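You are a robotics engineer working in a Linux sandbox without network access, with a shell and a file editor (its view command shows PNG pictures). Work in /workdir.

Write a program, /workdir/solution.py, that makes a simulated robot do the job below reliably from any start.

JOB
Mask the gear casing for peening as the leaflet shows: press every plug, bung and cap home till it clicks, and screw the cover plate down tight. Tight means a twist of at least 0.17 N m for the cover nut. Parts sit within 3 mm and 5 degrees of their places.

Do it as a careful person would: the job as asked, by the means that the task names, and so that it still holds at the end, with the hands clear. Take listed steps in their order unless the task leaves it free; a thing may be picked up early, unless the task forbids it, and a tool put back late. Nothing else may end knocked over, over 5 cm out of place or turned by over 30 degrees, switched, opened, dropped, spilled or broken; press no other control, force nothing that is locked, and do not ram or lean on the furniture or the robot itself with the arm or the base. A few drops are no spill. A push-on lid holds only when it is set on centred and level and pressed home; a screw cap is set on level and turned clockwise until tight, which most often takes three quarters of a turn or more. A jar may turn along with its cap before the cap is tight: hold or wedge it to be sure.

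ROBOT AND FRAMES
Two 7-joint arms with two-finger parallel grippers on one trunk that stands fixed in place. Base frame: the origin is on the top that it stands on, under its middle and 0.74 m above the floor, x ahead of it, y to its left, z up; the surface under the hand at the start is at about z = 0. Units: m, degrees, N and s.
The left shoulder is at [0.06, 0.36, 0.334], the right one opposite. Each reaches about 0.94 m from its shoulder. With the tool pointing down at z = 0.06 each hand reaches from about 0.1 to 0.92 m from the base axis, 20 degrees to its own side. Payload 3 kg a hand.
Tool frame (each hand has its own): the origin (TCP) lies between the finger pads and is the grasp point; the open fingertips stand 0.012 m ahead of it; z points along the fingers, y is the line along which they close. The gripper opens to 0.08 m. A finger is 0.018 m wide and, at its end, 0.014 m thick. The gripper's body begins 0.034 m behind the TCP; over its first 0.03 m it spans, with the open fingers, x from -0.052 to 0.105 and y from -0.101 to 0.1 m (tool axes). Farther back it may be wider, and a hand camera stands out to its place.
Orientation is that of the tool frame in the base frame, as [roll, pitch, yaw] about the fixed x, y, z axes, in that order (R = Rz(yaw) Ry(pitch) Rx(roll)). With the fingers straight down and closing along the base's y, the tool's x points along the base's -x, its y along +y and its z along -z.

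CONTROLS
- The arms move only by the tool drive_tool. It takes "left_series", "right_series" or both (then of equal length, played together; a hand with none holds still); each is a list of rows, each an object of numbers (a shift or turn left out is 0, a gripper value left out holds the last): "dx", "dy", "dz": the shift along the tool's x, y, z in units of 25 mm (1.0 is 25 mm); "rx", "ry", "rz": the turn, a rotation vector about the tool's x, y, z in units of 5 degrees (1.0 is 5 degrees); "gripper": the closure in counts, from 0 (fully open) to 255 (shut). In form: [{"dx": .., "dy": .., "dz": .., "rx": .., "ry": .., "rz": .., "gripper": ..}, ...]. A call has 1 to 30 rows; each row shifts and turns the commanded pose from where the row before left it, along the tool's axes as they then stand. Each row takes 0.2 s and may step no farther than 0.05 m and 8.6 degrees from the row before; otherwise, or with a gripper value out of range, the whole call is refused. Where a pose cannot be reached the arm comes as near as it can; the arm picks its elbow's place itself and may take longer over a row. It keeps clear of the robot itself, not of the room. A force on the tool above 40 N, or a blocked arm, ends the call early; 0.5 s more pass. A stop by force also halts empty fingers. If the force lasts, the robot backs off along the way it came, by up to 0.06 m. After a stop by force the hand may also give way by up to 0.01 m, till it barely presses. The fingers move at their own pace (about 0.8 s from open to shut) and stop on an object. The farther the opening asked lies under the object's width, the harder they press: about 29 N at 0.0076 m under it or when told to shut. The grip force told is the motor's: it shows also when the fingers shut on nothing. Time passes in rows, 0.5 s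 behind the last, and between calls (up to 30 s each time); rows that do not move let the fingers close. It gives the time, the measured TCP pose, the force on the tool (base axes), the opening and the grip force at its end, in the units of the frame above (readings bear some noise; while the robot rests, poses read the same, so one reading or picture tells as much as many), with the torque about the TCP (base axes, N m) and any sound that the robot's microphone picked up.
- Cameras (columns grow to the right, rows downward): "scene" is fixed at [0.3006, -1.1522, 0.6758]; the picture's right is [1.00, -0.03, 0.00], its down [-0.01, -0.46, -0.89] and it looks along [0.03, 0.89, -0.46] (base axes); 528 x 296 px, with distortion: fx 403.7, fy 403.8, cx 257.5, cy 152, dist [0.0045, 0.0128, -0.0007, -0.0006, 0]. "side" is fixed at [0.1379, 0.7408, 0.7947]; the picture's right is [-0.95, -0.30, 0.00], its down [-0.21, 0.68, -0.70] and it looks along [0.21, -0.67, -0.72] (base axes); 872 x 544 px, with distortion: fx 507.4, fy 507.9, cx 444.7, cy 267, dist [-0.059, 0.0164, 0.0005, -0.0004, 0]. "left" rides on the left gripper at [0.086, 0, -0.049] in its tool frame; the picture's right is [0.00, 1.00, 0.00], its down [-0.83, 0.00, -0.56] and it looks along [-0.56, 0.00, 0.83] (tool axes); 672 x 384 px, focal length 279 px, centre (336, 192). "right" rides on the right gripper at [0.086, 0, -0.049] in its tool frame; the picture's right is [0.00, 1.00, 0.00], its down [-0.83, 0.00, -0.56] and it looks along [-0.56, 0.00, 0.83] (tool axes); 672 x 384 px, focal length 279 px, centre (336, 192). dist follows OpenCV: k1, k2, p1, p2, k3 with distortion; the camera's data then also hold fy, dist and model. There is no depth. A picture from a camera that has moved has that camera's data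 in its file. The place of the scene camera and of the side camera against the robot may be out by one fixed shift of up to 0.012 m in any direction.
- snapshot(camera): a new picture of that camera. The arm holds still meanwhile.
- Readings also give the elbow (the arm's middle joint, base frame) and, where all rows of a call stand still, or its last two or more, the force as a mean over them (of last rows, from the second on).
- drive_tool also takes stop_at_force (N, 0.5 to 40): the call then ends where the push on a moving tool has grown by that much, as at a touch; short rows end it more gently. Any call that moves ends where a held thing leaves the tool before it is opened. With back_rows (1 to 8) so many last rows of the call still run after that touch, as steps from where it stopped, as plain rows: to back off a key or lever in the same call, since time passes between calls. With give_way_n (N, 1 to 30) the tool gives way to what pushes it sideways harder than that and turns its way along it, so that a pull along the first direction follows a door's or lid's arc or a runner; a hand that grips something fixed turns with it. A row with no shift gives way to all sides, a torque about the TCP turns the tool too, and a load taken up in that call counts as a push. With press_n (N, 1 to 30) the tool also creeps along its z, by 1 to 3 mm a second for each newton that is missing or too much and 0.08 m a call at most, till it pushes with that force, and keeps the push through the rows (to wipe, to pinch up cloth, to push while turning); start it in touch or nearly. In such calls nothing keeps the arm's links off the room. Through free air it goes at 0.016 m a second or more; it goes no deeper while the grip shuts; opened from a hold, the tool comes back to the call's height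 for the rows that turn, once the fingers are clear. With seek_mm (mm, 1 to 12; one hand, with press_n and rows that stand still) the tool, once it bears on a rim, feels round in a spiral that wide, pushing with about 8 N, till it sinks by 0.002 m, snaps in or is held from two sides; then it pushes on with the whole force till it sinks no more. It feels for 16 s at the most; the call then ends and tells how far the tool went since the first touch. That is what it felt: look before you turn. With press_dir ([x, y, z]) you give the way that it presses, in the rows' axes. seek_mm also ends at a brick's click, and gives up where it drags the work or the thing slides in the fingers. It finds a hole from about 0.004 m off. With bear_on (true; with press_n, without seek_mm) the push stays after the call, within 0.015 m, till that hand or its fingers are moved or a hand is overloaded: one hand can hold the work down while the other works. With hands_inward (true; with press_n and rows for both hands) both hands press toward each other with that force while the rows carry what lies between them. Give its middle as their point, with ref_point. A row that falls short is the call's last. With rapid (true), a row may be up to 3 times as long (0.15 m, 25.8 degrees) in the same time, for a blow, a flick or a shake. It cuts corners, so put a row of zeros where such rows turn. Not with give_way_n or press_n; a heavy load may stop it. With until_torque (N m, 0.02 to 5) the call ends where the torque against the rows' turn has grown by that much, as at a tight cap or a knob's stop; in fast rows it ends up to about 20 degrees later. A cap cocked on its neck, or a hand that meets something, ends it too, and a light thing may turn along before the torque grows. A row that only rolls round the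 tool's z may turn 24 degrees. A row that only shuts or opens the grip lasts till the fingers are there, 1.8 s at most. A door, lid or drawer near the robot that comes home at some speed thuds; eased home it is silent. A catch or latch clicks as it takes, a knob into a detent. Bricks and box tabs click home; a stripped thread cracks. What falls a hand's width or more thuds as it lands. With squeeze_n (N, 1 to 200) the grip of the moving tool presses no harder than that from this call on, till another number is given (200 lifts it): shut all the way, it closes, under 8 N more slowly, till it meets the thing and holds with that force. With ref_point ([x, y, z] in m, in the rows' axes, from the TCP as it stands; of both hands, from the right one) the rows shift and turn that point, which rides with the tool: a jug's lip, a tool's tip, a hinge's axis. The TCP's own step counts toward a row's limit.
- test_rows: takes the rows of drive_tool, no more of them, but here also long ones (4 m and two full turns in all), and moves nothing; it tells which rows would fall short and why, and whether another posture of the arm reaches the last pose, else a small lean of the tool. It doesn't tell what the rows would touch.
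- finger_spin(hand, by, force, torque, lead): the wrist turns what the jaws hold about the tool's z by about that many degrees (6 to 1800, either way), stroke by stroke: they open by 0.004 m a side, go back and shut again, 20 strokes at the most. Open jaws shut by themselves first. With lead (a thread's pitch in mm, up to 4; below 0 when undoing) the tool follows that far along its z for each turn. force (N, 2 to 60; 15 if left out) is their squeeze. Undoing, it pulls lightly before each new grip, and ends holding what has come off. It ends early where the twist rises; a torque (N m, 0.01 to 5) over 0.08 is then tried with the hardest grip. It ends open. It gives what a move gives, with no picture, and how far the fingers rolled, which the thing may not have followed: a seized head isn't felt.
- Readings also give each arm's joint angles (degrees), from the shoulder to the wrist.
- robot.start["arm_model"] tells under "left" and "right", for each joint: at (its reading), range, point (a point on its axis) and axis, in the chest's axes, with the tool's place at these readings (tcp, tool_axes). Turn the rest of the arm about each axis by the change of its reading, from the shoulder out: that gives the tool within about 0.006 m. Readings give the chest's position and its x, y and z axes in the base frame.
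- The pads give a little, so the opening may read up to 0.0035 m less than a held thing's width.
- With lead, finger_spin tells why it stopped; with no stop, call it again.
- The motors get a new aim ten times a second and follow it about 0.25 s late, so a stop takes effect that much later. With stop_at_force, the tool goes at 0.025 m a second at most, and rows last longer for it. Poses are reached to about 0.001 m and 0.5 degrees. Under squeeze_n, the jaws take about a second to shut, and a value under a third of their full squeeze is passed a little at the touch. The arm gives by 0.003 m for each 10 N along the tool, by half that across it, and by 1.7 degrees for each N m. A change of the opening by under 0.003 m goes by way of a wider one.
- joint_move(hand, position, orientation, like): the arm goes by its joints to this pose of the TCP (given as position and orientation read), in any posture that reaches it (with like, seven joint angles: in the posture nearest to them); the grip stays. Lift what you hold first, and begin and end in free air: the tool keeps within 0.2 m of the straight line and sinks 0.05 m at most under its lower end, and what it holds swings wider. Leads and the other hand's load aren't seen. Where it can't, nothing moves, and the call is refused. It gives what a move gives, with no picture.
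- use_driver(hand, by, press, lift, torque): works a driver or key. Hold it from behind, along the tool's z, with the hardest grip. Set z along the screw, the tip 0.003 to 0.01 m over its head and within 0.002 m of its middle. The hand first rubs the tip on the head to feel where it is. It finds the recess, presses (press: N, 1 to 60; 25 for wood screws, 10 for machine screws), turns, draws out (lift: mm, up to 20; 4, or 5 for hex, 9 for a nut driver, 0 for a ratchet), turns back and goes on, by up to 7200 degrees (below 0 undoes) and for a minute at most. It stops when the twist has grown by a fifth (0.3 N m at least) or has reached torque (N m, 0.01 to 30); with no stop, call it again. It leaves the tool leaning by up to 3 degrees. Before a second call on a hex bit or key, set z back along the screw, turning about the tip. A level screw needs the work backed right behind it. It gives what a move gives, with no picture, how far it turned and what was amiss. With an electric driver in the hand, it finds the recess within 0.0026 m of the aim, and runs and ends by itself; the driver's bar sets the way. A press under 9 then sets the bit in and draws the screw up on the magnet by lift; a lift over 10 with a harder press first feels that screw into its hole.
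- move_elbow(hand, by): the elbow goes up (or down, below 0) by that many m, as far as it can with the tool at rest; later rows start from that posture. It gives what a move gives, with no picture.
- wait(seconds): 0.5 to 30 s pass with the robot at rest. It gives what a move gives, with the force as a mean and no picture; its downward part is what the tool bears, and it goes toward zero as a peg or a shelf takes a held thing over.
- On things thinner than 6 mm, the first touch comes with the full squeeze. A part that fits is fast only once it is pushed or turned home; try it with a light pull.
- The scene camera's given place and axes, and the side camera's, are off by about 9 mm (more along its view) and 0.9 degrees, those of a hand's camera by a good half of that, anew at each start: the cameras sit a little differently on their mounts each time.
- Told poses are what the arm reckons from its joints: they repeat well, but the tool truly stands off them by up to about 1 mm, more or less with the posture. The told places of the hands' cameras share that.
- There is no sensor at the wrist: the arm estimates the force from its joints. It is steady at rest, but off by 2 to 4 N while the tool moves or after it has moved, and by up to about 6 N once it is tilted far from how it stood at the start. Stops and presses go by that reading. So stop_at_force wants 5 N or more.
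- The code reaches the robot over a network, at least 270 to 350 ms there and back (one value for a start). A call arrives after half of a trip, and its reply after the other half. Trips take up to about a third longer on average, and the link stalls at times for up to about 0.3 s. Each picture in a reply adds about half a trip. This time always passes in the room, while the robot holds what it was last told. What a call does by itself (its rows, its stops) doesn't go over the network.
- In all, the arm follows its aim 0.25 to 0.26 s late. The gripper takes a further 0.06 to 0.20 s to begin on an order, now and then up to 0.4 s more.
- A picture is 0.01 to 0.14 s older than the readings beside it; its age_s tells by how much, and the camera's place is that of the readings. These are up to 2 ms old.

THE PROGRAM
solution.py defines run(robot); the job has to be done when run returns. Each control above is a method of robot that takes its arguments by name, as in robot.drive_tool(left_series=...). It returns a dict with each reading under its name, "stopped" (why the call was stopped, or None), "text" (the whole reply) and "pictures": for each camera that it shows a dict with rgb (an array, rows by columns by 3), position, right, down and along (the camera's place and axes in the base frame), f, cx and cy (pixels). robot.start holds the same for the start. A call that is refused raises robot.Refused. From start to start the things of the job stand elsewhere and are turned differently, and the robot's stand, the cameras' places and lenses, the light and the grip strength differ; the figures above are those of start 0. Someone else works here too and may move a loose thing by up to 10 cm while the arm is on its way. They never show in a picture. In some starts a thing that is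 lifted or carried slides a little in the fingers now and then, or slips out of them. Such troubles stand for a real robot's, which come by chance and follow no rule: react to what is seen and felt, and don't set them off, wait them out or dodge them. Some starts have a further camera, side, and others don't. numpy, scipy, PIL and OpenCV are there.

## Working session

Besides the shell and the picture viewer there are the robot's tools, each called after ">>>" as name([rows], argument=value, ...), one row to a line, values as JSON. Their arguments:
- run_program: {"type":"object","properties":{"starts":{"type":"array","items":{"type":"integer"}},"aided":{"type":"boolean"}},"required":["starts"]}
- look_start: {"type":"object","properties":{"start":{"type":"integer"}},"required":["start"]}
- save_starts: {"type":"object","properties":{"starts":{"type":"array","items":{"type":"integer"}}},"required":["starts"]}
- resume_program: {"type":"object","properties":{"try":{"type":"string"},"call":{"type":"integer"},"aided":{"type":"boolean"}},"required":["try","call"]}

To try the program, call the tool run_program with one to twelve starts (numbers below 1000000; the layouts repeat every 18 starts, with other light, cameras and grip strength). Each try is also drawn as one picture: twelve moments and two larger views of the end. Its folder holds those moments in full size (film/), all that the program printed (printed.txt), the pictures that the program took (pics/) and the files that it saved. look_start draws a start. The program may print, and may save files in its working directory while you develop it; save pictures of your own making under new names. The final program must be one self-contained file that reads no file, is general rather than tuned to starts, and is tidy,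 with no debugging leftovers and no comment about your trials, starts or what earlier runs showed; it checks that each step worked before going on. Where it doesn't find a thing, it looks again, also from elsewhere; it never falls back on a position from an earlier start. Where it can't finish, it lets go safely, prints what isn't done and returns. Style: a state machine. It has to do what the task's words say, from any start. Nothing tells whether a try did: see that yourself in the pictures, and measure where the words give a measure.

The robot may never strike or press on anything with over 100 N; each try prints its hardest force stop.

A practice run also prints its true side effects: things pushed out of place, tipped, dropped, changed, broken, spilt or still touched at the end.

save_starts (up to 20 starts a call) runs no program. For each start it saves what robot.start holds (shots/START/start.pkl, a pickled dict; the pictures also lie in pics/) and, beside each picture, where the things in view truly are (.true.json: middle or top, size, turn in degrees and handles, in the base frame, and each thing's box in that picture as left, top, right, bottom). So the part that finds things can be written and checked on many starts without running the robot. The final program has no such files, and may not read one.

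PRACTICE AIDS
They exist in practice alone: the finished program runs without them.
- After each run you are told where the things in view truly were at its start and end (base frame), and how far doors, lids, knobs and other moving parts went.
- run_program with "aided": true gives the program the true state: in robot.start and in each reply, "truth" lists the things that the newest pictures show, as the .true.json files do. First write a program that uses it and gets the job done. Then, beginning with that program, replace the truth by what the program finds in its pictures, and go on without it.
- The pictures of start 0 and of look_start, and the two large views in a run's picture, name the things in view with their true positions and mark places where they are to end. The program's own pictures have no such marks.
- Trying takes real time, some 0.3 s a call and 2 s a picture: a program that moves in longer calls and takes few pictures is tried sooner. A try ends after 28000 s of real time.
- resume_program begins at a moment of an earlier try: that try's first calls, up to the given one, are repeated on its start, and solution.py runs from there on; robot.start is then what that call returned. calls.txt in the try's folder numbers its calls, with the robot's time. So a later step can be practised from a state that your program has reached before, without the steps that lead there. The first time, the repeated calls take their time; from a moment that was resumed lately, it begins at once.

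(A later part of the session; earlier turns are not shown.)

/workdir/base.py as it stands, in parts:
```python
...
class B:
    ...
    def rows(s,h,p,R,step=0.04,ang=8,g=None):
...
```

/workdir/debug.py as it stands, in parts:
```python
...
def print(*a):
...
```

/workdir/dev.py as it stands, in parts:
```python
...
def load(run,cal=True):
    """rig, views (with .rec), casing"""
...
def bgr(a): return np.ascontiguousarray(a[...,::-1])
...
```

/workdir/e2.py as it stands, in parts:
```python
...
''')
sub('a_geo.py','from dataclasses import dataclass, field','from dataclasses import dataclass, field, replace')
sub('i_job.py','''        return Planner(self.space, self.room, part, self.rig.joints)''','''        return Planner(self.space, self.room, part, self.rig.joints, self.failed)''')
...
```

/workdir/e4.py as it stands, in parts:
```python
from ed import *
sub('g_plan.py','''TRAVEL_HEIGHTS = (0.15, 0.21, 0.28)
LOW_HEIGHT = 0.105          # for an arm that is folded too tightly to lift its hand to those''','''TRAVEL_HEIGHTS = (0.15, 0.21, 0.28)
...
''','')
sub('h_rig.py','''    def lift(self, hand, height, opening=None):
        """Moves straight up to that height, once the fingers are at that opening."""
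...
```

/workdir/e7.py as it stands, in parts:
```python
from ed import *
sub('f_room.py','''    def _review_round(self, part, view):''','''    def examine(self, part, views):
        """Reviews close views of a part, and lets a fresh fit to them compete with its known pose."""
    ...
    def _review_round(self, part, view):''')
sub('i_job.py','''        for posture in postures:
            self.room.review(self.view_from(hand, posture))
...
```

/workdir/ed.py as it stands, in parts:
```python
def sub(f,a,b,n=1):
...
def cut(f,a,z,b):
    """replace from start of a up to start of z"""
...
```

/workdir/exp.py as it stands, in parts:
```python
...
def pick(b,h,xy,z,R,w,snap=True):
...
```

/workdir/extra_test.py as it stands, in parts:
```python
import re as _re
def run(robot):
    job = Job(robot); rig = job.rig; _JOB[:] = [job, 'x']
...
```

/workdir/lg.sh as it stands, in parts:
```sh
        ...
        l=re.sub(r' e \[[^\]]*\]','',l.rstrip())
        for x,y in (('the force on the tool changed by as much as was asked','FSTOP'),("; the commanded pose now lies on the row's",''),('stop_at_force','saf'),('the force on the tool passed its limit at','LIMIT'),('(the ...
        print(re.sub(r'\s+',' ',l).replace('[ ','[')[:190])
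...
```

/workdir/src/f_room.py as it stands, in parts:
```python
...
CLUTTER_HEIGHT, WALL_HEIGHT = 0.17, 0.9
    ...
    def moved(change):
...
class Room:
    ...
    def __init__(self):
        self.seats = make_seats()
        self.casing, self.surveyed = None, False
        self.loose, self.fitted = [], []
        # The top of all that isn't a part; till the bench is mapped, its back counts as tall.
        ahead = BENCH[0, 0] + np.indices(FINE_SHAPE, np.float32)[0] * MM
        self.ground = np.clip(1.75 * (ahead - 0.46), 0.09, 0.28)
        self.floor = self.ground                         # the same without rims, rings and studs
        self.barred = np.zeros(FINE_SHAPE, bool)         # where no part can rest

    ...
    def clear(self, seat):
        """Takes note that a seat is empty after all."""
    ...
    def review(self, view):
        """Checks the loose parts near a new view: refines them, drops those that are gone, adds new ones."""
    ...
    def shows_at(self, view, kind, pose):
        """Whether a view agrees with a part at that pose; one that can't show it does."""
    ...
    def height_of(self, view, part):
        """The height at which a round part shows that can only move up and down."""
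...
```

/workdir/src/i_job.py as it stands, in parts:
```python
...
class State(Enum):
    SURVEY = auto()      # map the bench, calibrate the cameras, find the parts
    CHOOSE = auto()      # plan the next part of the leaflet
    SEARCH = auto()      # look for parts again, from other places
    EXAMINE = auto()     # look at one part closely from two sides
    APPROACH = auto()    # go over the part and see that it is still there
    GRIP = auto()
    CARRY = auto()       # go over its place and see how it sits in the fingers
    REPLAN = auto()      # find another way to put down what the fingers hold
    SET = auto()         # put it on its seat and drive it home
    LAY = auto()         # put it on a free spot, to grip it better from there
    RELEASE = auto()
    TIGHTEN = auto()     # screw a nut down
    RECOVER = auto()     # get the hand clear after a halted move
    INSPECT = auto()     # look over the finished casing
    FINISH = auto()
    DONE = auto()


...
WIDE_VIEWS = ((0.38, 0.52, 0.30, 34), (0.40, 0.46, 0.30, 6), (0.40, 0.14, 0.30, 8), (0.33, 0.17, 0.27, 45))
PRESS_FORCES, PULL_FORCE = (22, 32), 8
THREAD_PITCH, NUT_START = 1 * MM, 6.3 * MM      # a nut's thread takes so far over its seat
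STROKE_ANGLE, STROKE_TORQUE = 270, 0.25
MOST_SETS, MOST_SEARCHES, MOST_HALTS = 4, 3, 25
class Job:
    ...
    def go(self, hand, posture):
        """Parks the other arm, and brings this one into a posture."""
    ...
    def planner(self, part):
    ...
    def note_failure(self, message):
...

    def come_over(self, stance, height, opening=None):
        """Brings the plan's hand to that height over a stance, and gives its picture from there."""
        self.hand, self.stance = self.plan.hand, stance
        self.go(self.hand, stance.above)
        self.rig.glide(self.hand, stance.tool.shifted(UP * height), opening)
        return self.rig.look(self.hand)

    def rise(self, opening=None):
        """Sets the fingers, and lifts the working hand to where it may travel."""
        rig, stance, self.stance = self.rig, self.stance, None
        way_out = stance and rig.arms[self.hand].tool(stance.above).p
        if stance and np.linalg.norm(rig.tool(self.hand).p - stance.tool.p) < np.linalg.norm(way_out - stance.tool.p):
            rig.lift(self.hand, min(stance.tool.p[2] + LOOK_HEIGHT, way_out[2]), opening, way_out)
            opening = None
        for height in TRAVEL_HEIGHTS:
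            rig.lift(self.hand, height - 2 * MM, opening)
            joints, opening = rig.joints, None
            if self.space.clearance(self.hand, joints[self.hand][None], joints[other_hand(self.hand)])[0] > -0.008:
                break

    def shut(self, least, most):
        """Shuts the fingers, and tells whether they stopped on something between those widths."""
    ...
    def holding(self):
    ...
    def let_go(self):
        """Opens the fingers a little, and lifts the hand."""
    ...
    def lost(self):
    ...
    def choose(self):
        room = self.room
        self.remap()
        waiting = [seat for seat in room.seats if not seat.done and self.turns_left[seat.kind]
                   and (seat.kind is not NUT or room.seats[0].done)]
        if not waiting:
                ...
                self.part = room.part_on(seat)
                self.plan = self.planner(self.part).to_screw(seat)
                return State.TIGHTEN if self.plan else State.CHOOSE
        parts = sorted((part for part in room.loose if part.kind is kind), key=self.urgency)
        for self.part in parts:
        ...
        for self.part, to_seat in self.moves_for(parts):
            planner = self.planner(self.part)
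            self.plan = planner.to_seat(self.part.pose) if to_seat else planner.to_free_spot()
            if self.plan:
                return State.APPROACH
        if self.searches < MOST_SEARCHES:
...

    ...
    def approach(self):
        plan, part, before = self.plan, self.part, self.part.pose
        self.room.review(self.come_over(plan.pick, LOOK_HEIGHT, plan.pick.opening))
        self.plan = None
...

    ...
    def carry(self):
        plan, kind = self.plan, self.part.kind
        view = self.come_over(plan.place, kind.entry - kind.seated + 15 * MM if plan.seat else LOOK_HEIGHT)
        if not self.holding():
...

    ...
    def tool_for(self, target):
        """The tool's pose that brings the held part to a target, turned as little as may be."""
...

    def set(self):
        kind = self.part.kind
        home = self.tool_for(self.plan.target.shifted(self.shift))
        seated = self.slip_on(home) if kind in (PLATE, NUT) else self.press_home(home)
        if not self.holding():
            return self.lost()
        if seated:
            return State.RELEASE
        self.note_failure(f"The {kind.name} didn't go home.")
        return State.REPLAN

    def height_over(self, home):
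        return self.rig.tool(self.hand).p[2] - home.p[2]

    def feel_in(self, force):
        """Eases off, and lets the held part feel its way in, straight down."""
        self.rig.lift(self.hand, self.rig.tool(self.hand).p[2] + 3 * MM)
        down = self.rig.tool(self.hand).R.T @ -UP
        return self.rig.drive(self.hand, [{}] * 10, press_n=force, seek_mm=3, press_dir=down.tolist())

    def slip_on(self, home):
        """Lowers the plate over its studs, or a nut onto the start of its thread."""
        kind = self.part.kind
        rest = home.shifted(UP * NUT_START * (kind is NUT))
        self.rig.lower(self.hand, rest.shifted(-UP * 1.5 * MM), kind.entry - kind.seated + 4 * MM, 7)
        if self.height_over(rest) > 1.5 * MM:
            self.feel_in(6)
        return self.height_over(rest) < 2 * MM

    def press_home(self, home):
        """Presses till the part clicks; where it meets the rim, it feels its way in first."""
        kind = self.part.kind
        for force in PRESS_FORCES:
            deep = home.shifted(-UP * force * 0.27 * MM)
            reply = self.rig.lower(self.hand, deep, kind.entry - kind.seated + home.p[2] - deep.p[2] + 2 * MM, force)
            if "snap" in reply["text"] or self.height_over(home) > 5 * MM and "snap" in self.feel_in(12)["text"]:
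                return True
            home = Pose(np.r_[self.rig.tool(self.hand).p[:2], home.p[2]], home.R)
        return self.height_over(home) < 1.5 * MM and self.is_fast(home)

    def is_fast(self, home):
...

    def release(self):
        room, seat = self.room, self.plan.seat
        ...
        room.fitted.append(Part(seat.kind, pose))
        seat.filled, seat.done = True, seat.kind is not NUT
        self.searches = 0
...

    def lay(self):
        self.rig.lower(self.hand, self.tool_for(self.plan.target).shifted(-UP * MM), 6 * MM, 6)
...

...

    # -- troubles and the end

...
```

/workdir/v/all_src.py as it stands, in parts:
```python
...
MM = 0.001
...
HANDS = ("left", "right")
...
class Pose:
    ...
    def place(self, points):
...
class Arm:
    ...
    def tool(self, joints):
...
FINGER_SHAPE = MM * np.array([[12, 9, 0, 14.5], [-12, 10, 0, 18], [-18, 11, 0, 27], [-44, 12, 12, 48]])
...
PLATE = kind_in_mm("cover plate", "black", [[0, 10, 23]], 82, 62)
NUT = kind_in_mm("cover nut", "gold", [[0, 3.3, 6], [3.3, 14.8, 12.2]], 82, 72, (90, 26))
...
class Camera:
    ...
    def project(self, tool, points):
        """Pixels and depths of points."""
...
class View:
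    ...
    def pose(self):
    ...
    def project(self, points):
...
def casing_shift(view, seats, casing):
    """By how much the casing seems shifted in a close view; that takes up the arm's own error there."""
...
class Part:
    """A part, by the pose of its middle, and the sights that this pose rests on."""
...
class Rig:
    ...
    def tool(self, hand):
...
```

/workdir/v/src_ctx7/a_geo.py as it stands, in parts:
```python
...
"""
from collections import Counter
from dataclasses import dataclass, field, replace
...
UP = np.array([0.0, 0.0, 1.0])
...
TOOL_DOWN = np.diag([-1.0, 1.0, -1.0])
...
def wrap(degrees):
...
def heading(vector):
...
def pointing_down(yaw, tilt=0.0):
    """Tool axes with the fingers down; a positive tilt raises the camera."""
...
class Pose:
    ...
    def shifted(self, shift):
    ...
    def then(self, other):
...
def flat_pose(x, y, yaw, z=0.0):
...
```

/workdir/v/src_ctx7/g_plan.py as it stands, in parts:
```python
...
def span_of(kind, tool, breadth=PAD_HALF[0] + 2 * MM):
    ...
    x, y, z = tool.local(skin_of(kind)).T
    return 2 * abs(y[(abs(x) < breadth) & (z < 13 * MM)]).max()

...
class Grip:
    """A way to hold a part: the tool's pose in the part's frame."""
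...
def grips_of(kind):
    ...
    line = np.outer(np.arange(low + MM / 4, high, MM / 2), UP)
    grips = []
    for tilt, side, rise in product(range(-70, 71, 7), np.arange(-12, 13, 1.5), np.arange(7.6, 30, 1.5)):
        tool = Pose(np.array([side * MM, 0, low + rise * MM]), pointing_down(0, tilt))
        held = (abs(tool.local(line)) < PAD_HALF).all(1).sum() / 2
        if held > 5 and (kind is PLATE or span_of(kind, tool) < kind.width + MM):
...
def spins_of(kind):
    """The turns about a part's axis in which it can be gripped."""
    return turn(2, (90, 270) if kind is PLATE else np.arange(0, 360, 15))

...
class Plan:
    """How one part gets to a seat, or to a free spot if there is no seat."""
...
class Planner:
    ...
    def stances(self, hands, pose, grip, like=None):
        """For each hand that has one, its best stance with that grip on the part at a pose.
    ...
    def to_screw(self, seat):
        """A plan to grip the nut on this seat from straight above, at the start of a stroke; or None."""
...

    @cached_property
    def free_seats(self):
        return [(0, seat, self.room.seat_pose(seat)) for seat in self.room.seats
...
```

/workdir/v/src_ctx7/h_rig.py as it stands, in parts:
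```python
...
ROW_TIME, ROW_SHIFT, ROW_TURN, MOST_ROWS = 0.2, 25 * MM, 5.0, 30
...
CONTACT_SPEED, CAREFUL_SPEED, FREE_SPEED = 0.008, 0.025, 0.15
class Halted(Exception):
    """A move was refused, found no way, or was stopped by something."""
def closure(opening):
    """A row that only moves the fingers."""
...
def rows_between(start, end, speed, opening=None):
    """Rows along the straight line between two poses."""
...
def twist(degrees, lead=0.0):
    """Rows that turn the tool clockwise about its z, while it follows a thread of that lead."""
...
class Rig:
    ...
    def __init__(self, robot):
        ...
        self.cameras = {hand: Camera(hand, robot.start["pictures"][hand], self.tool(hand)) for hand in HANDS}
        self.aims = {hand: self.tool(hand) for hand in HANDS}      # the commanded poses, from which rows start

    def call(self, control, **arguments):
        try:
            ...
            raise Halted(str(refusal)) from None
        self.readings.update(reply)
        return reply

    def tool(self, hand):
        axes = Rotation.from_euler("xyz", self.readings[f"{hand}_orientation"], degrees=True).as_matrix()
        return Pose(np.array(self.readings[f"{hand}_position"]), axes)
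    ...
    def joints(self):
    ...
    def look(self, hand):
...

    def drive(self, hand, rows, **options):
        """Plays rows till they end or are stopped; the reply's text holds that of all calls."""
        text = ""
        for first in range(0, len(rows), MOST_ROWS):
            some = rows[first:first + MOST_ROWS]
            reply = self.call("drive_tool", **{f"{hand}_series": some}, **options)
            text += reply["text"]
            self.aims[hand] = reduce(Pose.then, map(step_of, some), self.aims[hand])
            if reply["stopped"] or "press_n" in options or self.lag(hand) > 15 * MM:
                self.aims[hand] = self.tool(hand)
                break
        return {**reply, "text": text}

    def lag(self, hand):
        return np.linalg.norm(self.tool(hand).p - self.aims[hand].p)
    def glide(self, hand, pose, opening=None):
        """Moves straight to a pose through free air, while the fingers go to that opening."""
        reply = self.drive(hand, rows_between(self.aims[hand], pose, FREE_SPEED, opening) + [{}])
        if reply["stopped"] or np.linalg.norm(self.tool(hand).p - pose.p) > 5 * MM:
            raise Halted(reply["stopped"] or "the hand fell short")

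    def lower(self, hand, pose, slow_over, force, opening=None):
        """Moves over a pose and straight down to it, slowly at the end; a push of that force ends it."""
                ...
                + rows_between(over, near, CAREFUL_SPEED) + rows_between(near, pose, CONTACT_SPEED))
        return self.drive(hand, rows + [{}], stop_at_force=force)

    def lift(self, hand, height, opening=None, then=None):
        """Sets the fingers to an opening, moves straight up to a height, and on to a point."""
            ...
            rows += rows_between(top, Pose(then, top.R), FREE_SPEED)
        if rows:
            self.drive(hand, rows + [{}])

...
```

View /workdir/v/a.png

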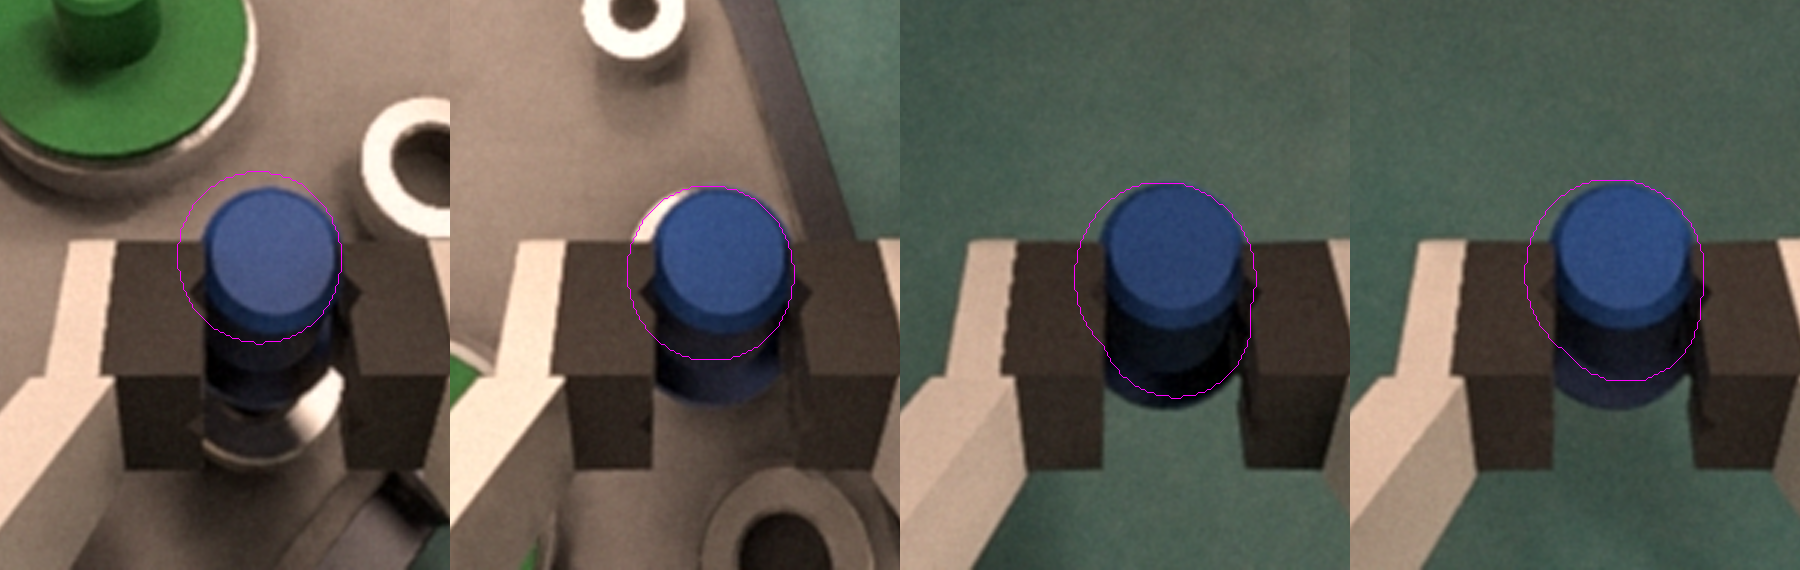

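```bash
cd /workdir; grep -n "^TIGHTEN" runs/019_start25/log.txt; awk '/^TIGHTEN/{c++} c>=2 && c<=3' runs/019_start25/log.txt | grep -v snapshot | sed 's/the force on the tool changed by as much as was asked/FSTOP/; s/the torque grew by the amount asked/TQ/' | cut -c1-200 | head -60; ./lg.sh 019_start19 600 640 | cut -c1-170
```

```text
178:TIGHTEN cover nut
231:TIGHTEN cover nut
276:TIGHTEN cover nut
TIGHTEN cover nut
  165 t368.9 joint r [374.4 -23.5 149.6] q [  47    4    0  145    0   31 -173] d10 F [-1.8 -0.7 -0.3] g35.0/0 e [ 0.2 -0.1 -0.4] 
  166 t370.3 drive3 r [374.3 -23.2 114.7] q [  47    9    0  145    0   26 -173]  F [-0.6 -1.1  2.2] g35.0/0 e [0.1 0.2 0.1] 
  168 t373.3 drive8 r [373.6 -23.2  89.6] q [  46   13    1  145    0   22 -173]  F [-1.6 -1.2  1.8] g35.0/0 e [0.1 0.2 0. ] {'stop_at_force': 10}
  169 t374.7 drive1 r [373.8 -23.5  89.6] q [  46   13    1  145    0   22 -173]  F [ 0.2 -1.8  1.1] g23.8/39 e [ 0.3 -0.1  0. ] 
  170 t376.1 drive12 r [373.9 -23.6  89.4] q [  49   13   -2  145    2   22 -144]  F [ 0.4 -2.   1.3] g23.8/39 e [ 0.4 -0.2  0.6] {'until_torque': 0.25} STOP 3 (right): TQ
  171 t378.3 drive5 r [373.8 -23.3  89.4] q [  43   13    3  145   -3   22 -171]  F [-1.9 -0.5  1.2] g34.8/0 e [0.3 0.1 0.2] 
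    stroke (31, True, -0.18)
  172 t379.7 drive1 r [373.9 -23.4  89.4] q [  43   13    4  145   -2   22 -171]  F [-1.1 -1.4  1.4] g23.8/39 e [0.4 0.  0.2] 
  173 t381.1 drive12 r [373.9 -23.6  89.3] q [  50   13   -2  145    1   22 -148]  F [-2.  -1.2  1.6] g23.5/39 e [ 0.4 -0.2  0.8] {'until_torque': 0.25} STOP 2 (right): TQ
  174 t383.2 drive5 r [373.6 -23.4  89.2] q [  44   13    3  145   -2   22 -172]  F [-2.3 -1.6  0.7] g34.5/0 e [0.1 0.  0.1] 
    stroke (26, True, -0.09)
  175 t384.6 drive1 r [373.7 -23.5  89.2] q [  44   13    3  145   -2   22 -172]  F [-1.3 -1.6  0.6] g23.8/39 e [ 0.2 -0.1  0.1] 
  176 t386.0 drive12 r [373.8 -23.6  89.1] q [  50   13   -3  145    2   22 -143]  F [ 0.3  0.1 -0.1] g24.0/39 e [ 0.3 -0.2  0.7] {'until_torque': 0.25} STOP 3 (right): TQ
  177 t388.0 drive5 r [373.6 -23.4  89. ] q [  44   13    3  145   -2   22 -172]  F [-1.7 -1.2  1.3] g35.0/0 e [ 0.1  0.  -0.1] 
    stroke (32, True, -0.11)
  178 t389.8 drive5 r [373.7 -23.8 149.6] q [  43    4    4  145   -1   31 -172]  F [-2.4 -0.7  1.4] g35.0/0 e [-0.5 -0.4 -0.4] 
    shows_at ('cover nut', np.True_)
CHOOSE 
  plan right cover nut [170.9 -31.5   7.5] t2 -> [305.2 -23.4  79.4] cost 3.8 1.2 0.5 th14 o0.0 z16.9 w18 cpu 1.2
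APPROACH cover nut
  180 t397.3 joint r [171.1 -31.4 150.4] q [ 59  -8  10 157  16  44  26] d7 F [-0.5 -1.9  1.7] g35.0/0 e [ 0.  -0.   0.4] 
  181 t398.9 drive4 r [171.3 -31.1  66.8] q [ 64   8   6 156  19  30  22]  F [-0.4 -2.3  1.6] g42.0/0 e [ 0.2  0.2 -0.1] 
  plan right cover nut [171.1 -31.4   7.5] t1 -> [305.2 -23.4  79.4] cost 3.1 1.0 0.2 th14 o0.0 z15.4 w18 cpu 0.4
GRIP cover nut
  183 t403.6 drive15 r [172.2 -31.4  15.3] q [ 62  19   8 155  23  19  18]  F [-1.6 -2.   1.6] g42.0/0 e [ 1.   0.1 -0.2] {'stop_at_force': 10}
  184 t405.1 drive1 r [171.7 -31.3  15.3] q [ 63  18   8 155  22  19  18]  F [-1.4 -2.5  0.4] g24.0/39 e [ 0.5  0.2 -0.2] 
  185 t407.1 drive6 r [171.5 -32.  149.8] q [ 63  -9   6 158  15  42  26]  F [-0.9 -1.7  1. ] g24.0/39 e [ 0.4 -0.6 -0.2] 
  held [-1.   0.   7.8] lean 14.2 0.0  
CARRY cover nut
  186 t408.6 joint r [305.8 -23.3 150. ] q [ 54   3  -1 143   3  48   6] d4 F [-0.8 -1.7  1.1] g24.0/39 e [0.6 0.1 0. ] 
  187 t410.1 drive3 r [305.7 -23.1 112.4] q [ 54   8   0 144   3  42   6]  F [-0.6 -2.2  0.6] g24.0/39 e [ 0.5  0.3 -0. ] 
    in_hand True
  held [-1.3  0.2  8.2] lean 14.3 0.5 shift [0.5 0.5 0. ]
SET cover nut
  189 t413.9 drive12 r [306.9 -22.5  93.7] q [ 53  12   0 143   4  40   5]  F [-0.1 -2.6  2.9] g24.0/39 e [ 0.6 -0.   1.3] {'stop_at_force': 7} STOP 12 (right): FSTOP; the commanded pose now lies on t
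RELEASE cover nut
  190 t415.9 drive5 r [304.9 -23.6 150.2] q [ 53   3   0 143   3  48   6]  F [-0.8 -1.   1.3] g33.0/0 e [-0.3 -0.2  0.2] 
    shows_at ('cover nut', np.True_)
CHOOSE 
TIGHTEN cover nut
  192 t423.4 joint r [ 370.2 -817.3  318.2] q [-138    7   84  120   -7   58  -22] d2 F [-1.3 -0.4  1. ] g33.0/0 e [0.5 0.4 0.2] 
  193 t430.0 joint l [305.3 -23.6 150.1] q [ 50   3   7 146  -1  31  88] d12 F [1.2 0.5 1.6] g54.2/0 e [ 0.1 -0.2  0.1] 
  194 t431.5 drive3 l [305.  -23.3 119.1] q [ 50   8   7 146  -2  26  89]  F [ 1.1  0.2 -0.1] g34.3/0 e [-0.2  0.1 -0.2] 
  196 t434.4 drive8 l [305.2 -23.4  94.2] q [ 50  12   6 146  -3  22  90]  F [1.7 0.3 0.8] g34.3/0 e [-0.1  0.1 -0.1] {'stop_at_force': 10}
  197 t435.6 drive1 l [305.6 -24.   94.5] q [ 50  12   6 146  -3  22  90]  F [ 3.2 -1.7  1.6] g23.8/39 e [ 0.3 -0.5  0.2] 
  198 t438.9 drive12 l [305.8 -23.7  93.9] q [   2   21   50  144  -37   27 -157]  F [0.7 0.1 3.7] g23.5/39 e [ 0.5 -0.2  0.3] {'until_torque': 0.25}
  199 t442.9 drive15 l [305.6 -23.   93. ] q [ 50  12   6 146  -4  22  90]  F [ 0.5 -0.2  1.8] g34.5/0 e [ 0.3  0.5 -0.9] 
    stroke (270, False, 0.13)
  200 t444.1 drive1 l [305.9 -23.8  93.8] q [ 50  12   6 146  -4  22  90]  F [3.6 1.9 4.5] g23.5/39 e [ 0.6 -0.3 -0.1] 
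  201 t447.4 drive12 l [305.8 -24.   93.5] q [   2   21   50  144  -36   28 -157]  F [2.6 2.2 4.8] g23.5/39 e [ 0.5 -0.5  0.3] {'until_torque': 0.25}
  202 t451.6 drive14 l [305.3 -23.4  92.5] q [ 51  12   6 146  -4  22  90]  F [0.7 0.9 1.3] g34.5/0 e [-0.   0.1 -0.7] 
    stroke (270, False, 0.05)
  203 t453.0 drive1 l [305.6 -23.8  92.7] q [ 51  12   6 146  -4  22  90]  F [ 2.  -1.9  0.9] g23.5/39 e [ 0.3 -0.3 -0.5] 
  204 t454.7 drive12 l [305.7 -23.6  92.5] q [ 42  13  14 146  -8  22  41]  F [ 1.5 -0.3  1.9] g23.5/39 e [ 0.4 -0.1  0.1] {'until_torque': 0.25} STOP 3 (left): TQ
  205 t456.9 drive6 l [305.  -23.3  92.3] q [ 50  12   6 146  -4  22  90]  F [ 0.2  0.1 -0.6] g34.5/0 e [-0.3  0.2 -0.1] 
    stroke (52, True, 0.18)
  206 t458.2 drive1 l [305.4 -23.9  92.4] q [ 50  12   6 146  -4  21  90]  F [ 2.7 -2.1  1.7] g23.8/39 e [ 0.1 -0.4 -0. ] 
  207 t461.4 drive12 l [306.  -24.2  91.7] q [   0   22   52  144  -39   28 -155]  F [ 4.5 -3.9  1. ] g23.8/39 e [ 0.7 -0.7  0. ] {'until_torque': 0.25}
  208 t466.0 drive15 l [305.4 -23.5  92. ] q [ 50  12   7 146  -4  22  90]  F [-0.2  1.   0.5] g34.8/0 e [ 0.1 -0.  -0.3] 
 255 t601.3 joint r [467.8 243.7 149.6] q [60 44 -5 81 4 56 84] d0 F [-0.1 0. -1.1] g27.3/0
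 casing [339.8 19.2 0. ] 0.02
 small plug [512.7 182.2 16.2] t0 n7
 stud cap [483.4 123.1 11. ] t1 n7 10.8
 small plug [465.7 286.6 19.7] t96 n7
 wide plug [488.7 232. 10.3] t102 n7
CHOOSE
 plan right wide plug [265.5 191.9 15.4] t1 -> [316.8 146.2 68.5] cost 2.4 1.3 0.2 th0 o0.0 z28.7 w14 cpu 0.7
APPROACH wide plug
 258 t612.4 joint r [265.3 191.7 149.8] q [42 23 27 120 -15 39 -190] d4 F [0.1 -0.4 -0.5] g27.3/0
 259 t614.1 drive4 r [265.6 191.4 77.4] q [47 32 22 119 -20 32 -187] F [-0.7 -0.5 0.5] g30.1/0
 plan right wide plug [265.6 192. 15. ] t0 -> [316.8 146.2 68.5] cost 1.6 0.6 0.2 th0 o0.0 z27.2 w14 cpu 0.3
GRIP wide plug
 261 t618.9 drive15 r [265.7 191.6 25.4] q [49 39 19 116 -24 29 -184] F [-0.3 -0.2 0. ] g30.1/0 {'saf': 10}
 262 t620.2 drive1 r [265.7 191.8 25.5] q [49 39 19 116 -24 30 -184] F [-0.4 0.8 -0.6] g21.7/20
PRINT The fingers didn't get the wide plug.
 263 t622.7 drive7 r [265. 191. 149.5] q [44 24 26 119 -15 41 -190] F [-0.7 -0.6 -1.5] g29.7/0
EXAMINE wide plug
 264 t626.4 joint r [283.9 181.5 150.1] q [72 21 -4 120 3 40 -84] d0 F [-1. -0.1 -1.2] g29.7/0
 267 t631.5 joint r [276.4 210.7 149.9] q [63 24 7 114 -4 42 -168] d0 F [0.3 -0.6 -0.7] g29.7/0
 casing [339.8 19.2 0. ] 0.02
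 wide plug [265.7 191.8 15.2] t0 n7
CHOOSE
 plan right wide plug [265.7 191.8 15.2] t0 -> [316.8 146.2 68.5] cost 2.6 1.4 0.2 th0 o0.0 z30.2 w10 cpu 0.4
APPROACH wide plug
 270 t639.4 joint r [265.8 191.8 149.5] q [69 21 1 119 0 40 -6] d2 F [-0.1 0.2 -0.7] g29.7/0
```

```bash
cd /workdir; cat > t31.py <<'E'
from dev import *
ims=[]
for s in (18,19,22):
    rig,V,casing=load(f'019_start{s}')
    for h in HANDS:
        i=[k for k,r in enumerate(V.recs) if r['hand']==h and r['state']=='survey'][1]; v=V[i]
        S=3;a=cv2.resize(bgr(v.rgb),None,fx=S,fy=S,interpolation=cv2.INTER_CUBIC)
        for side in(-1,1):
            for x in (-9,9):
                for y in (0,14.5):
                    for z in (12,-12):
                        p,_=v.project(v.tool.place(np.array([x*MM,side*(v.opening/2+y*MM),z*MM]))); cv2.circle(a,tuple(np.rint((p+0.5)*S-0.5).astype(int)),2,(255,0,255),-1)
        ims.append(np.hstack([a[230*S:,140*S:260*S],a[230*S:,412*S:532*S]]))
cv2.imwrite('v/a.png',np.vstack([np.hstack(ims[i:i+2]) for i in (0,2,4)]))
E
python3 t31.py
```

```text
(no output)
```

View /workdir/v/a.png

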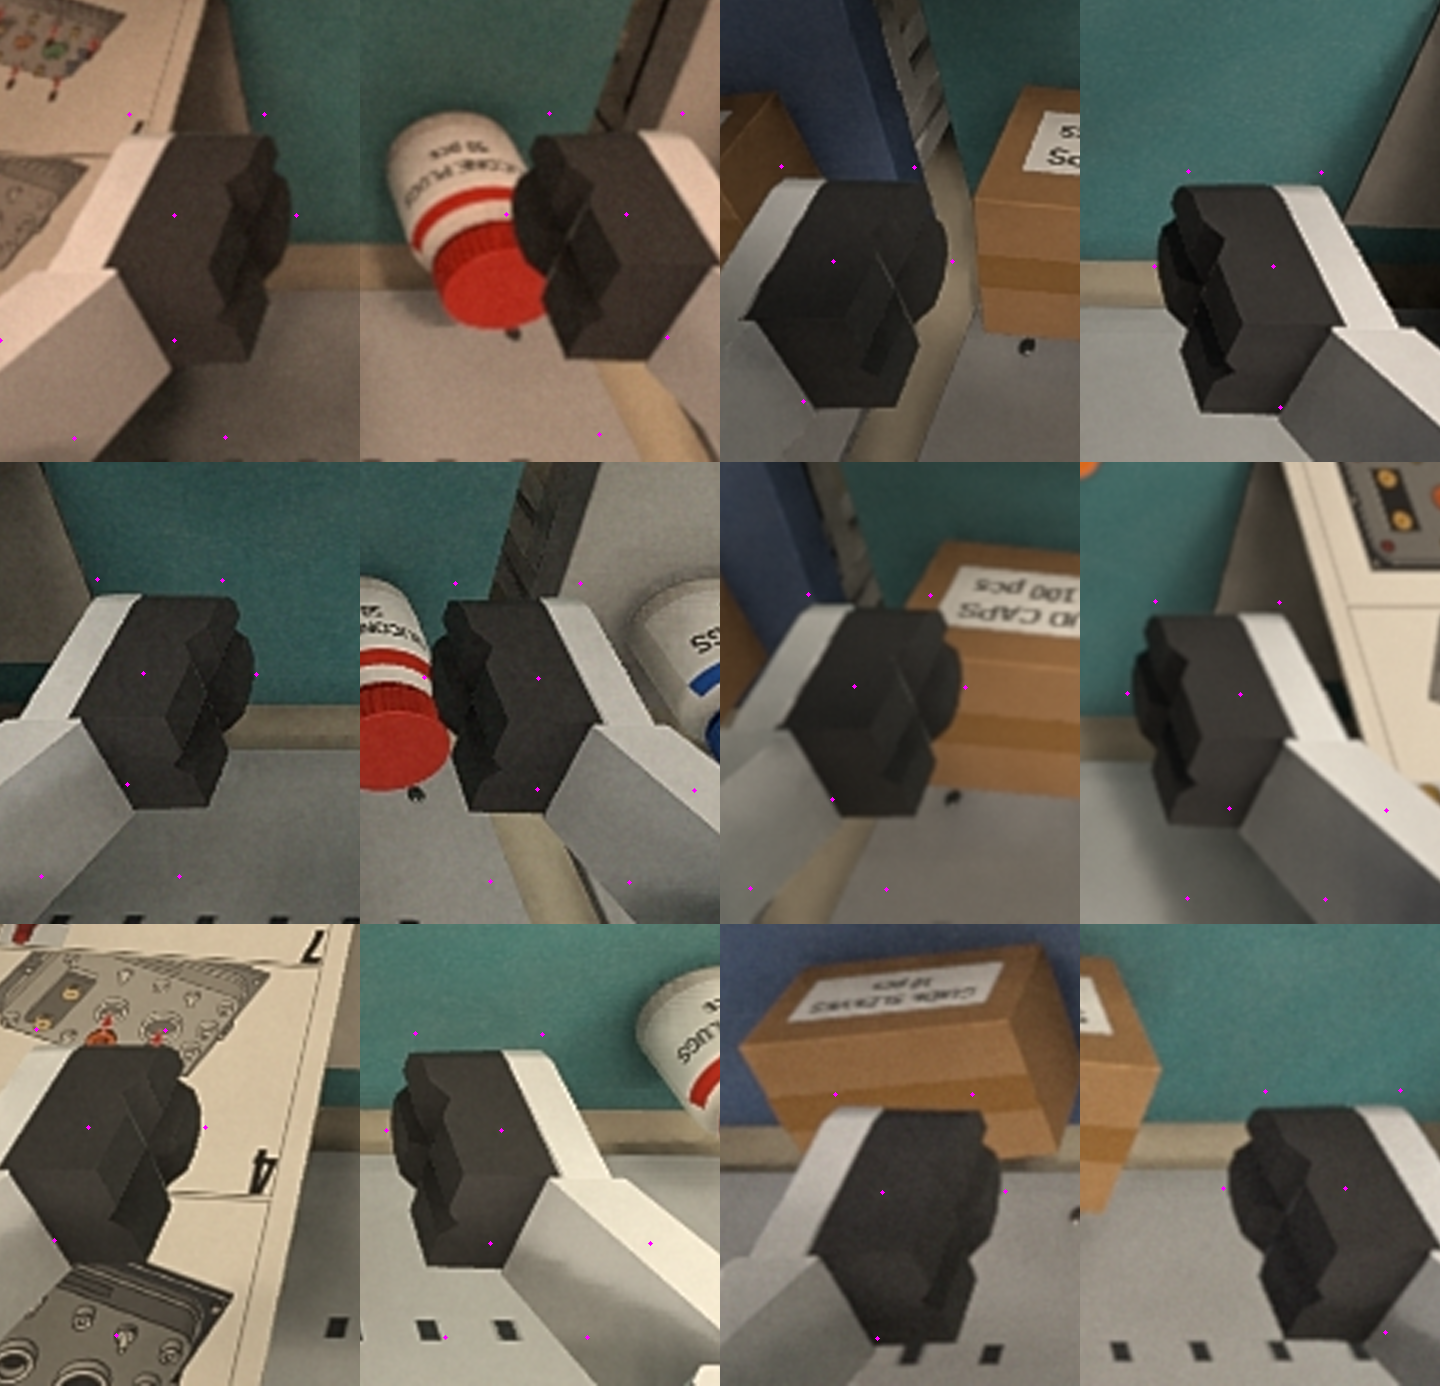

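```bash
cd /workdir; cp -r src v/src_ctx8
python3 - <<'E'
from ed import *
sub('f_room.py','''        self.ground = np.clip(1.75 * (ahead - 0.46), 0.09, 0.28)
''','''        self.ground = np.where(ahead > 0.67, np.float32(WALL_HEIGHT), np.clip(1.75 * (ahead - 0.46), 0.09, 0.28))
''')
# plate grips are in the plate's own frame
sub('g_plan.py','''        tool = Pose(np.array([side * MM, 0, low + rise * MM]), pointing_down(0, tilt))
''','''        tool = facing.then(Pose(np.array([side * MM, 0, low + rise * MM]), pointing_down(0, tilt)))
''')
sub('g_plan.py','''    grips = []
    for tilt, side''','''    facing, grips = flat_pose(0, 0, 90 * (kind is PLATE)), []
    for tilt, side''')
sub('g_plan.py','(90, 270) if kind is PLATE','(0, 180) if kind is PLATE')
sub('g_plan.py','(z < 13 * MM)]).max()','(z < 14.5 * MM)]).max()')
sub('g_plan.py','''    @cached_property
    def free_seats''','''    def to_press(self, seat):
        """A plan to set the shut fingers on top of the part on this seat, from straight above; or None."""
        grip = Grip(0, 0, Pose(UP * (self.part.kind.length / 2 + FINGER_SHAPE[0, 0]), TOOL_DOWN))
        return min((Plan(stance.cost + abs(stance.above - self.joints[hand]).max() / 40, hand, self.part, seat,
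                         self.part.pose, stance, stance)
                    for hand, stance in self.stances(HANDS, self.part.pose, grip).items()),
                   key=lambda plan: plan.cost, default=None)

    @cached_property
    def free_seats''')
# sounds
sub('h_rig.py','''        self.aims = {hand: self.tool(hand) for hand in HANDS}      # the commanded poses, from which rows start
''','''        self.aims = {hand: self.tool(hand) for hand in HANDS}      # the commanded poses, from which rows start
        self.clicked = False                                       # a part has clicked home, and not out again
''')
sub('h_rig.py','''        self.readings.update(reply)
        return reply
''','''        self.readings.update(reply)
        for sound in re.findall(r"\\b(?:snap|pop)\\b", reply["text"]):
            self.clicked = sound == "snap"
        return reply
''')
cut('h_rig.py','    def drive(self','    def lag(','''    def drive(self, hand, rows, **options):
        """Plays rows till they end or are stopped; gives why they were stopped, or None."""
        for first in range(0, len(rows), MOST_ROWS):
            some = rows[first:first + MOST_ROWS]
            stopped = self.call("drive_tool", **{f"{hand}_series": some}, **options)["stopped"]
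            self.aims[hand] = reduce(Pose.then, map(step_of, some), self.aims[hand])
            if stopped or "press_n" in options or self.lag(hand) > 15 * MM:
                self.aims[hand] = self.tool(hand)
                return stopped
        return None

''')
sub('h_rig.py','''        reply = self.drive(hand, rows_between(self.aims[hand], pose, FREE_SPEED, opening) + [{}])
        if reply["stopped"] or np.linalg.norm(self.tool(hand).p - pose.p) > 5 * MM:
            raise Halted(reply["stopped"] or "the hand fell short")
''','''        stopped = self.drive(hand, rows_between(self.aims[hand], pose, FREE_SPEED, opening) + [{}])
        if stopped or np.linalg.norm(self.tool(hand).p - pose.p) > 5 * MM:
            raise Halted(stopped or "the hand fell short")
''')
sub('h_rig.py','        return self.drive(hand, rows + [{}], stop_at_force=force)','        self.drive(hand, rows + [{}], stop_at_force=force)')
sub('h_rig.py','''        if rows:
            self.drive(hand, rows + [{}])''','''        if rows:
            self.drive(hand, rows + [{}])''')
sub('a_geo.py','from collections import Counter','import re\nfrom collections import Counter')
J='i_job.py'
sub(J,'''    SET = auto()         # put it on its seat and drive it home''','''    SET = auto()         # put it on its seat''')
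sub(J,'''    TIGHTEN = auto()     # screw a nut down''','''    PRESS = auto()       # press a plug, bung or cap home and level with the shut fingers
    TIGHTEN = auto()     # screw a nut down''')
sub(J,'PRESS_FORCES, PULL_FORCE = (22, 32), 8','SET_FORCE, PRESS_FORCES = 18, (22, 30)\nARM_GIVE = 0.27 * MM                            # for each newton')
sub(J,'STROKE_ANGLE, STROKE_TORQUE = 270, 0.25','STROKE_ANGLE, SNUG_TORQUE, TIGHT_TORQUE = 270, 0.16, 0.3')
sub(J,'''                self.plan = self.planner(self.part).to_screw(seat)
                return State.TIGHTEN if self.plan else State.CHOOSE
''','''                planner = self.planner(self.part)
                self.plan = planner.to_screw(seat) if kind is NUT else planner.to_press(seat)
                return State.CHOOSE if not self.plan else State.TIGHTEN if kind is NUT else State.PRESS
''')
cut(J,'    def come_over(','    def rise(','''    def come_over(self, stance, height, opening=None):
        """Brings the plan's hand to that height over a stance."""
        self.hand, self.stance = self.plan.hand, stance
        self.go(self.hand, stance.above)
        self.rig.glide(self.hand, stance.tool.shifted(UP * height), opening)

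    def look_over(self, stance, height, opening=None):
        self.come_over(stance, height, opening)
        return self.rig.look(self.hand)

''')
sub(J,'self.room.review(self.come_over(','self.room.review(self.look_over(')
sub(J,'view = self.come_over(plan.place','view = self.look_over(plan.place')
cut(J,'    def set(self)','    def release(','''    def set(self):
        kind = self.part.kind
        home = self.tool_for(self.plan.target.shifted(self.shift))
        self.rig.clicked = False
        seated = self.slip_on(home) if kind in (PLATE, NUT) else self.push_in(home)
        if not self.holding():
            return self.lost()
        if seated:
            return State.RELEASE
        self.note_failure(f"The {kind.name} didn't go onto its seat.")
        return State.REPLAN

    def height_over(self, home):
        return self.rig.tool(self.hand).p[2] - home.p[2]

    def feel_in(self, force):
        """Eases off, and lets the held part feel its way in, straight down."""
        self.rig.lift(self.hand, self.rig.tool(self.hand).p[2] + 3 * MM)
        down = self.rig.tool(self.hand).R.T @ -UP
        self.rig.drive(self.hand, [{}] * 10, press_n=force, seek_mm=3, press_dir=down.tolist())

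    def slip_on(self, home):
        """Lowers the plate over its studs, or a nut onto the start of its thread."""
        kind = self.part.kind
        rest = home.shifted(UP * NUT_START * (kind is NUT))
        self.rig.lower(self.hand, rest.shifted(-UP * 1.5 * MM), kind.entry - kind.seated + 4 * MM, 7)
        if self.height_over(rest) > 1.5 * MM:
            self.feel_in(6)
        return self.height_over(rest) < 2 * MM

    def push(self, home, over, force):
        """Pushes down toward a pose with that force, slowly from so high over it."""
        self.rig.lower(self.hand, home.shifted(-UP * force * ARM_GIVE), over + force * ARM_GIVE, force)

    def push_in(self, home):
        """Pushes a plug, bung or cap in; where it meets the rim, it feels its way."""
        kind = self.part.kind
        self.push(home, kind.entry - kind.seated + 2 * MM, SET_FORCE)
        if not self.rig.clicked and self.height_over(home) > 4 * MM:
            self.feel_in(12)
        return self.rig.clicked or self.height_over(home) < 4 * MM

''')
sub(J,'seat.filled, seat.done = True, seat.kind is not NUT','seat.filled, seat.done = True, seat.kind is PLATE')
cut(J,'    def lay(self)','    # -- troubles','''    def press(self):
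        """The part is home once it has clicked and the fingers feel its top at the right height."""
        plan, part = self.plan, self.part
        self.come_over(plan.pick, 15 * MM, 0)
        for force in PRESS_FORCES:
            self.push(plan.pick.tool, 4 * MM, force)
            plan.seat.done = self.rig.clicked and abs(self.height_over(plan.pick.tool)) < 2 * MM
            if plan.seat.done:
                break
        self.rise()
        if plan.seat.done:
            return State.CHOOSE
        print(f"The {part.kind.name} hasn't clicked home.")
        self.room.clear(plan.seat)
        self.room.loose.append(part)
        return State.EXAMINE

    def lay(self):
        rest = self.tool_for(self.plan.target)
        self.rig.lower(self.hand, rest.shifted(-UP * MM), 6 * MM, 6)
        if not self.holding():
            return self.lost()
        if self.height_over(rest) > 15 * MM:
            raise Halted("the hand didn't get down")
        self.part = Part(self.part.kind, self.rig.tool(self.hand).then(self.held))
        self.room.loose.append(self.part)
        self.let_go()
        return State.EXAMINE

    # -- screwing

    def stroke(self, start, torque):
        """Grips and turns the nut, then opens and goes back to that start of the next stroke.

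        Gives how far the fingers turned before the torque stopped them.
        """
        rig, hand, degrees = self.rig, self.hand, STROKE_ANGLE
        if not self.shut(NUT.width, NUT.width):
            raise Halted("the fingers didn't get the cover nut")
        wrist = rig.joints[hand][6]
        if rig.drive(hand, twist(degrees, THREAD_PITCH), until_torque=torque):
            rolled = abs(rig.joints[hand][6] - wrist)
            degrees = rolled + wrap(heading(start.R[:, 0]) - heading(rig.tool(hand).R[:, 0]) - rolled)
        back = twist(-degrees)
        there = reduce(Pose.then, map(step_of, back), rig.aims[hand])
        rig.drive(hand, [closure(self.plan.pick.opening)] + back + rows_between(there, start, CAREFUL_SPEED) + [{}])
        rig.aims[hand] = rig.tool(hand)
        return degrees

    def tighten(self):
        """Runs the nut down till it is snug. It is tight once a higher torque stops it again and again,
        or once the fingers have slipped round it for whole strokes."""
        plan, nut = self.plan, self.part
        view = self.look_over(plan.pick, 25 * MM, plan.pick.opening)
        start = plan.pick.tool.shifted(casing_shift(view, self.room.seats, self.room.casing))
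        self.rig.lower(self.hand, start, 3 * MM, 10)
        travel, sunk, stops = nut.pose.p[2] - plan.target.p[2], 0.0, 0
        while sunk < travel + 3 * THREAD_PITCH and (stops < 2 or sunk < travel - 1.5 * MM and stops < 6):
            degrees = self.stroke(start.shifted(-UP * min(sunk + THREAD_PITCH / 3, travel)), SNUG_TORQUE)
            sunk += degrees / 360 * THREAD_PITCH
            stops = stops + 1 if degrees < 120 else 0
        stops = 0
        for _ in range(5):
            stops += self.stroke(start.shifted(-UP * min(sunk, travel)), TIGHT_TORQUE) < 120
            if stops == 3:
                break
        self.rise(plan.pick.opening)
        view = self.rig.look(self.hand)
        nut.pose.p[2] = np.clip(self.room.height_of(view, nut), plan.target.p[2], plan.target.p[2] + NUT_START)
        if not self.room.shows_at(view, NUT, nut.pose):
            print("The cover nut has come off its stud.")
            self.room.clear(plan.seat)
            return State.SEARCH
        plan.seat.done = nut.pose.p[2] < plan.target.p[2] + 1.5 * MM
        return State.CHOOSE

''')
E
grep -n '\["stopped"\]\|\["text"\]' src/*.py
```

```text
src/h_rig.py:59:        for sound in re.findall(r"\b(?:snap|pop)\b", reply["text"]):
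src/h_rig.py:90:            stopped = self.call("drive_tool", **{f"{hand}_series": some}, **options)["stopped"]
src/h_rig.py:147:            self.aims[hand] = self.tool(hand) if reply["stopped"] else pose
src/h_rig.py:148:            if reply["stopped"]:
src/h_rig.py:149:                raise Halted(reply["stopped"])
```

```bash
cd /workdir; cat runs/019_*/log.txt | grep -o "heard: [a-z, ;]*" | sort | uniq -c; grep -h "seek_mm" runs/019_*/log.txt | cut -c1-420 | head -8; python3 - <<'E'
import pickle
s=pickle.load(open('/workdir/runs/019_start23/start.pkl','rb')); print([k for k in s]); print(s.get('text','')[:300])
E
```

```text
      1 heard: pop
    143 heard: snap
     25 heard: snap 
      1 heard: thud
      1 heard: thud 
      1 heard: thud stopped 
  168 t351.4 drive10 r [290.6 126.8  74.6] q [ 60  24   4 129  -4  27  68]  F [-1.4 -2.6  3.1] g45.4/24 e [  0.9   0.1 -17.3] {'press_n': 6, 'seek_mm': 3} the right went: [0.001, -0.0001, -0.0001] STOP 10 (right): it sank and bears again, or is held from two sides
  203 t469.8 drive10 l [ 306.6 -124.7   96. ] q [  63   34    2  105   -7   69 -186]  F [-1.4  2.1  1.8] g23.8/42 e [-0.3  1.5 -6.2] {'press_n': 6, 'seek_mm': 3} the left went: [-0.0003, 0.0014, -0.0029] STOP 10 (left): it sank and bears again, or is held from two sides
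  328 t739.9 drive10 l [267.4  32.1  74.3] q [  49    9    8  157    2   16 -125]  F [1.4 1.6 2.2] g14.3/39 e [ -1.6   0.3 -18.5] {'press_n': 12, 'seek_mm': 3} the left went: [-0.0013, -0.0009, -0.0153] STOP 10 (left): it sank and bears again, or is held from two sides
  144 t334.4 drive10 l [305.9 -23.8  95.4] q [  51   21    8  126  -11   59 -187]  F [-0.5 -0.9  1.8] g24.0/33 e [-0.3  0.5 -6.5] {'press_n': 6, 'seek_mm': 3} the left went: [0.0001, 0.0012, -0.0037] STOP 10 (left): it sank and bears again, or is held from two sides
['stopped', 'text', 't', 'left_position', 'left_orientation', 'left_ft_force', 'left_torque', 'left_gripper_width', 'left_gripper_force', 'left_joint angles', 'left_elbow', 'right_position', 'right_orientation', 'right_ft_force', 'right_torque', 'right_gripper_width', 'right_gripper_force', 'right_joint angles', 'right_elbow', 'chest position', 'chest axes', 'pictures', 'arm_model']
t: 0.0
left_position: [0.4623, 0.3881, 0.3399]
left_orientation: [180.0, 0.0, -179.9]
left_ft_force: [0.0, 0.0, 0.0]
left_torque: [0.0, 0.0, 0.0]
left_gripper_width: 0.0799
left_gripper_force: 0.0
left_joint angles: [-4.2, -25.7, 0.2, 143.7, 0.1, 62.0, -4.0]
left_elbow: [-0.0018, 0.3552, 0.6548]
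rig
```

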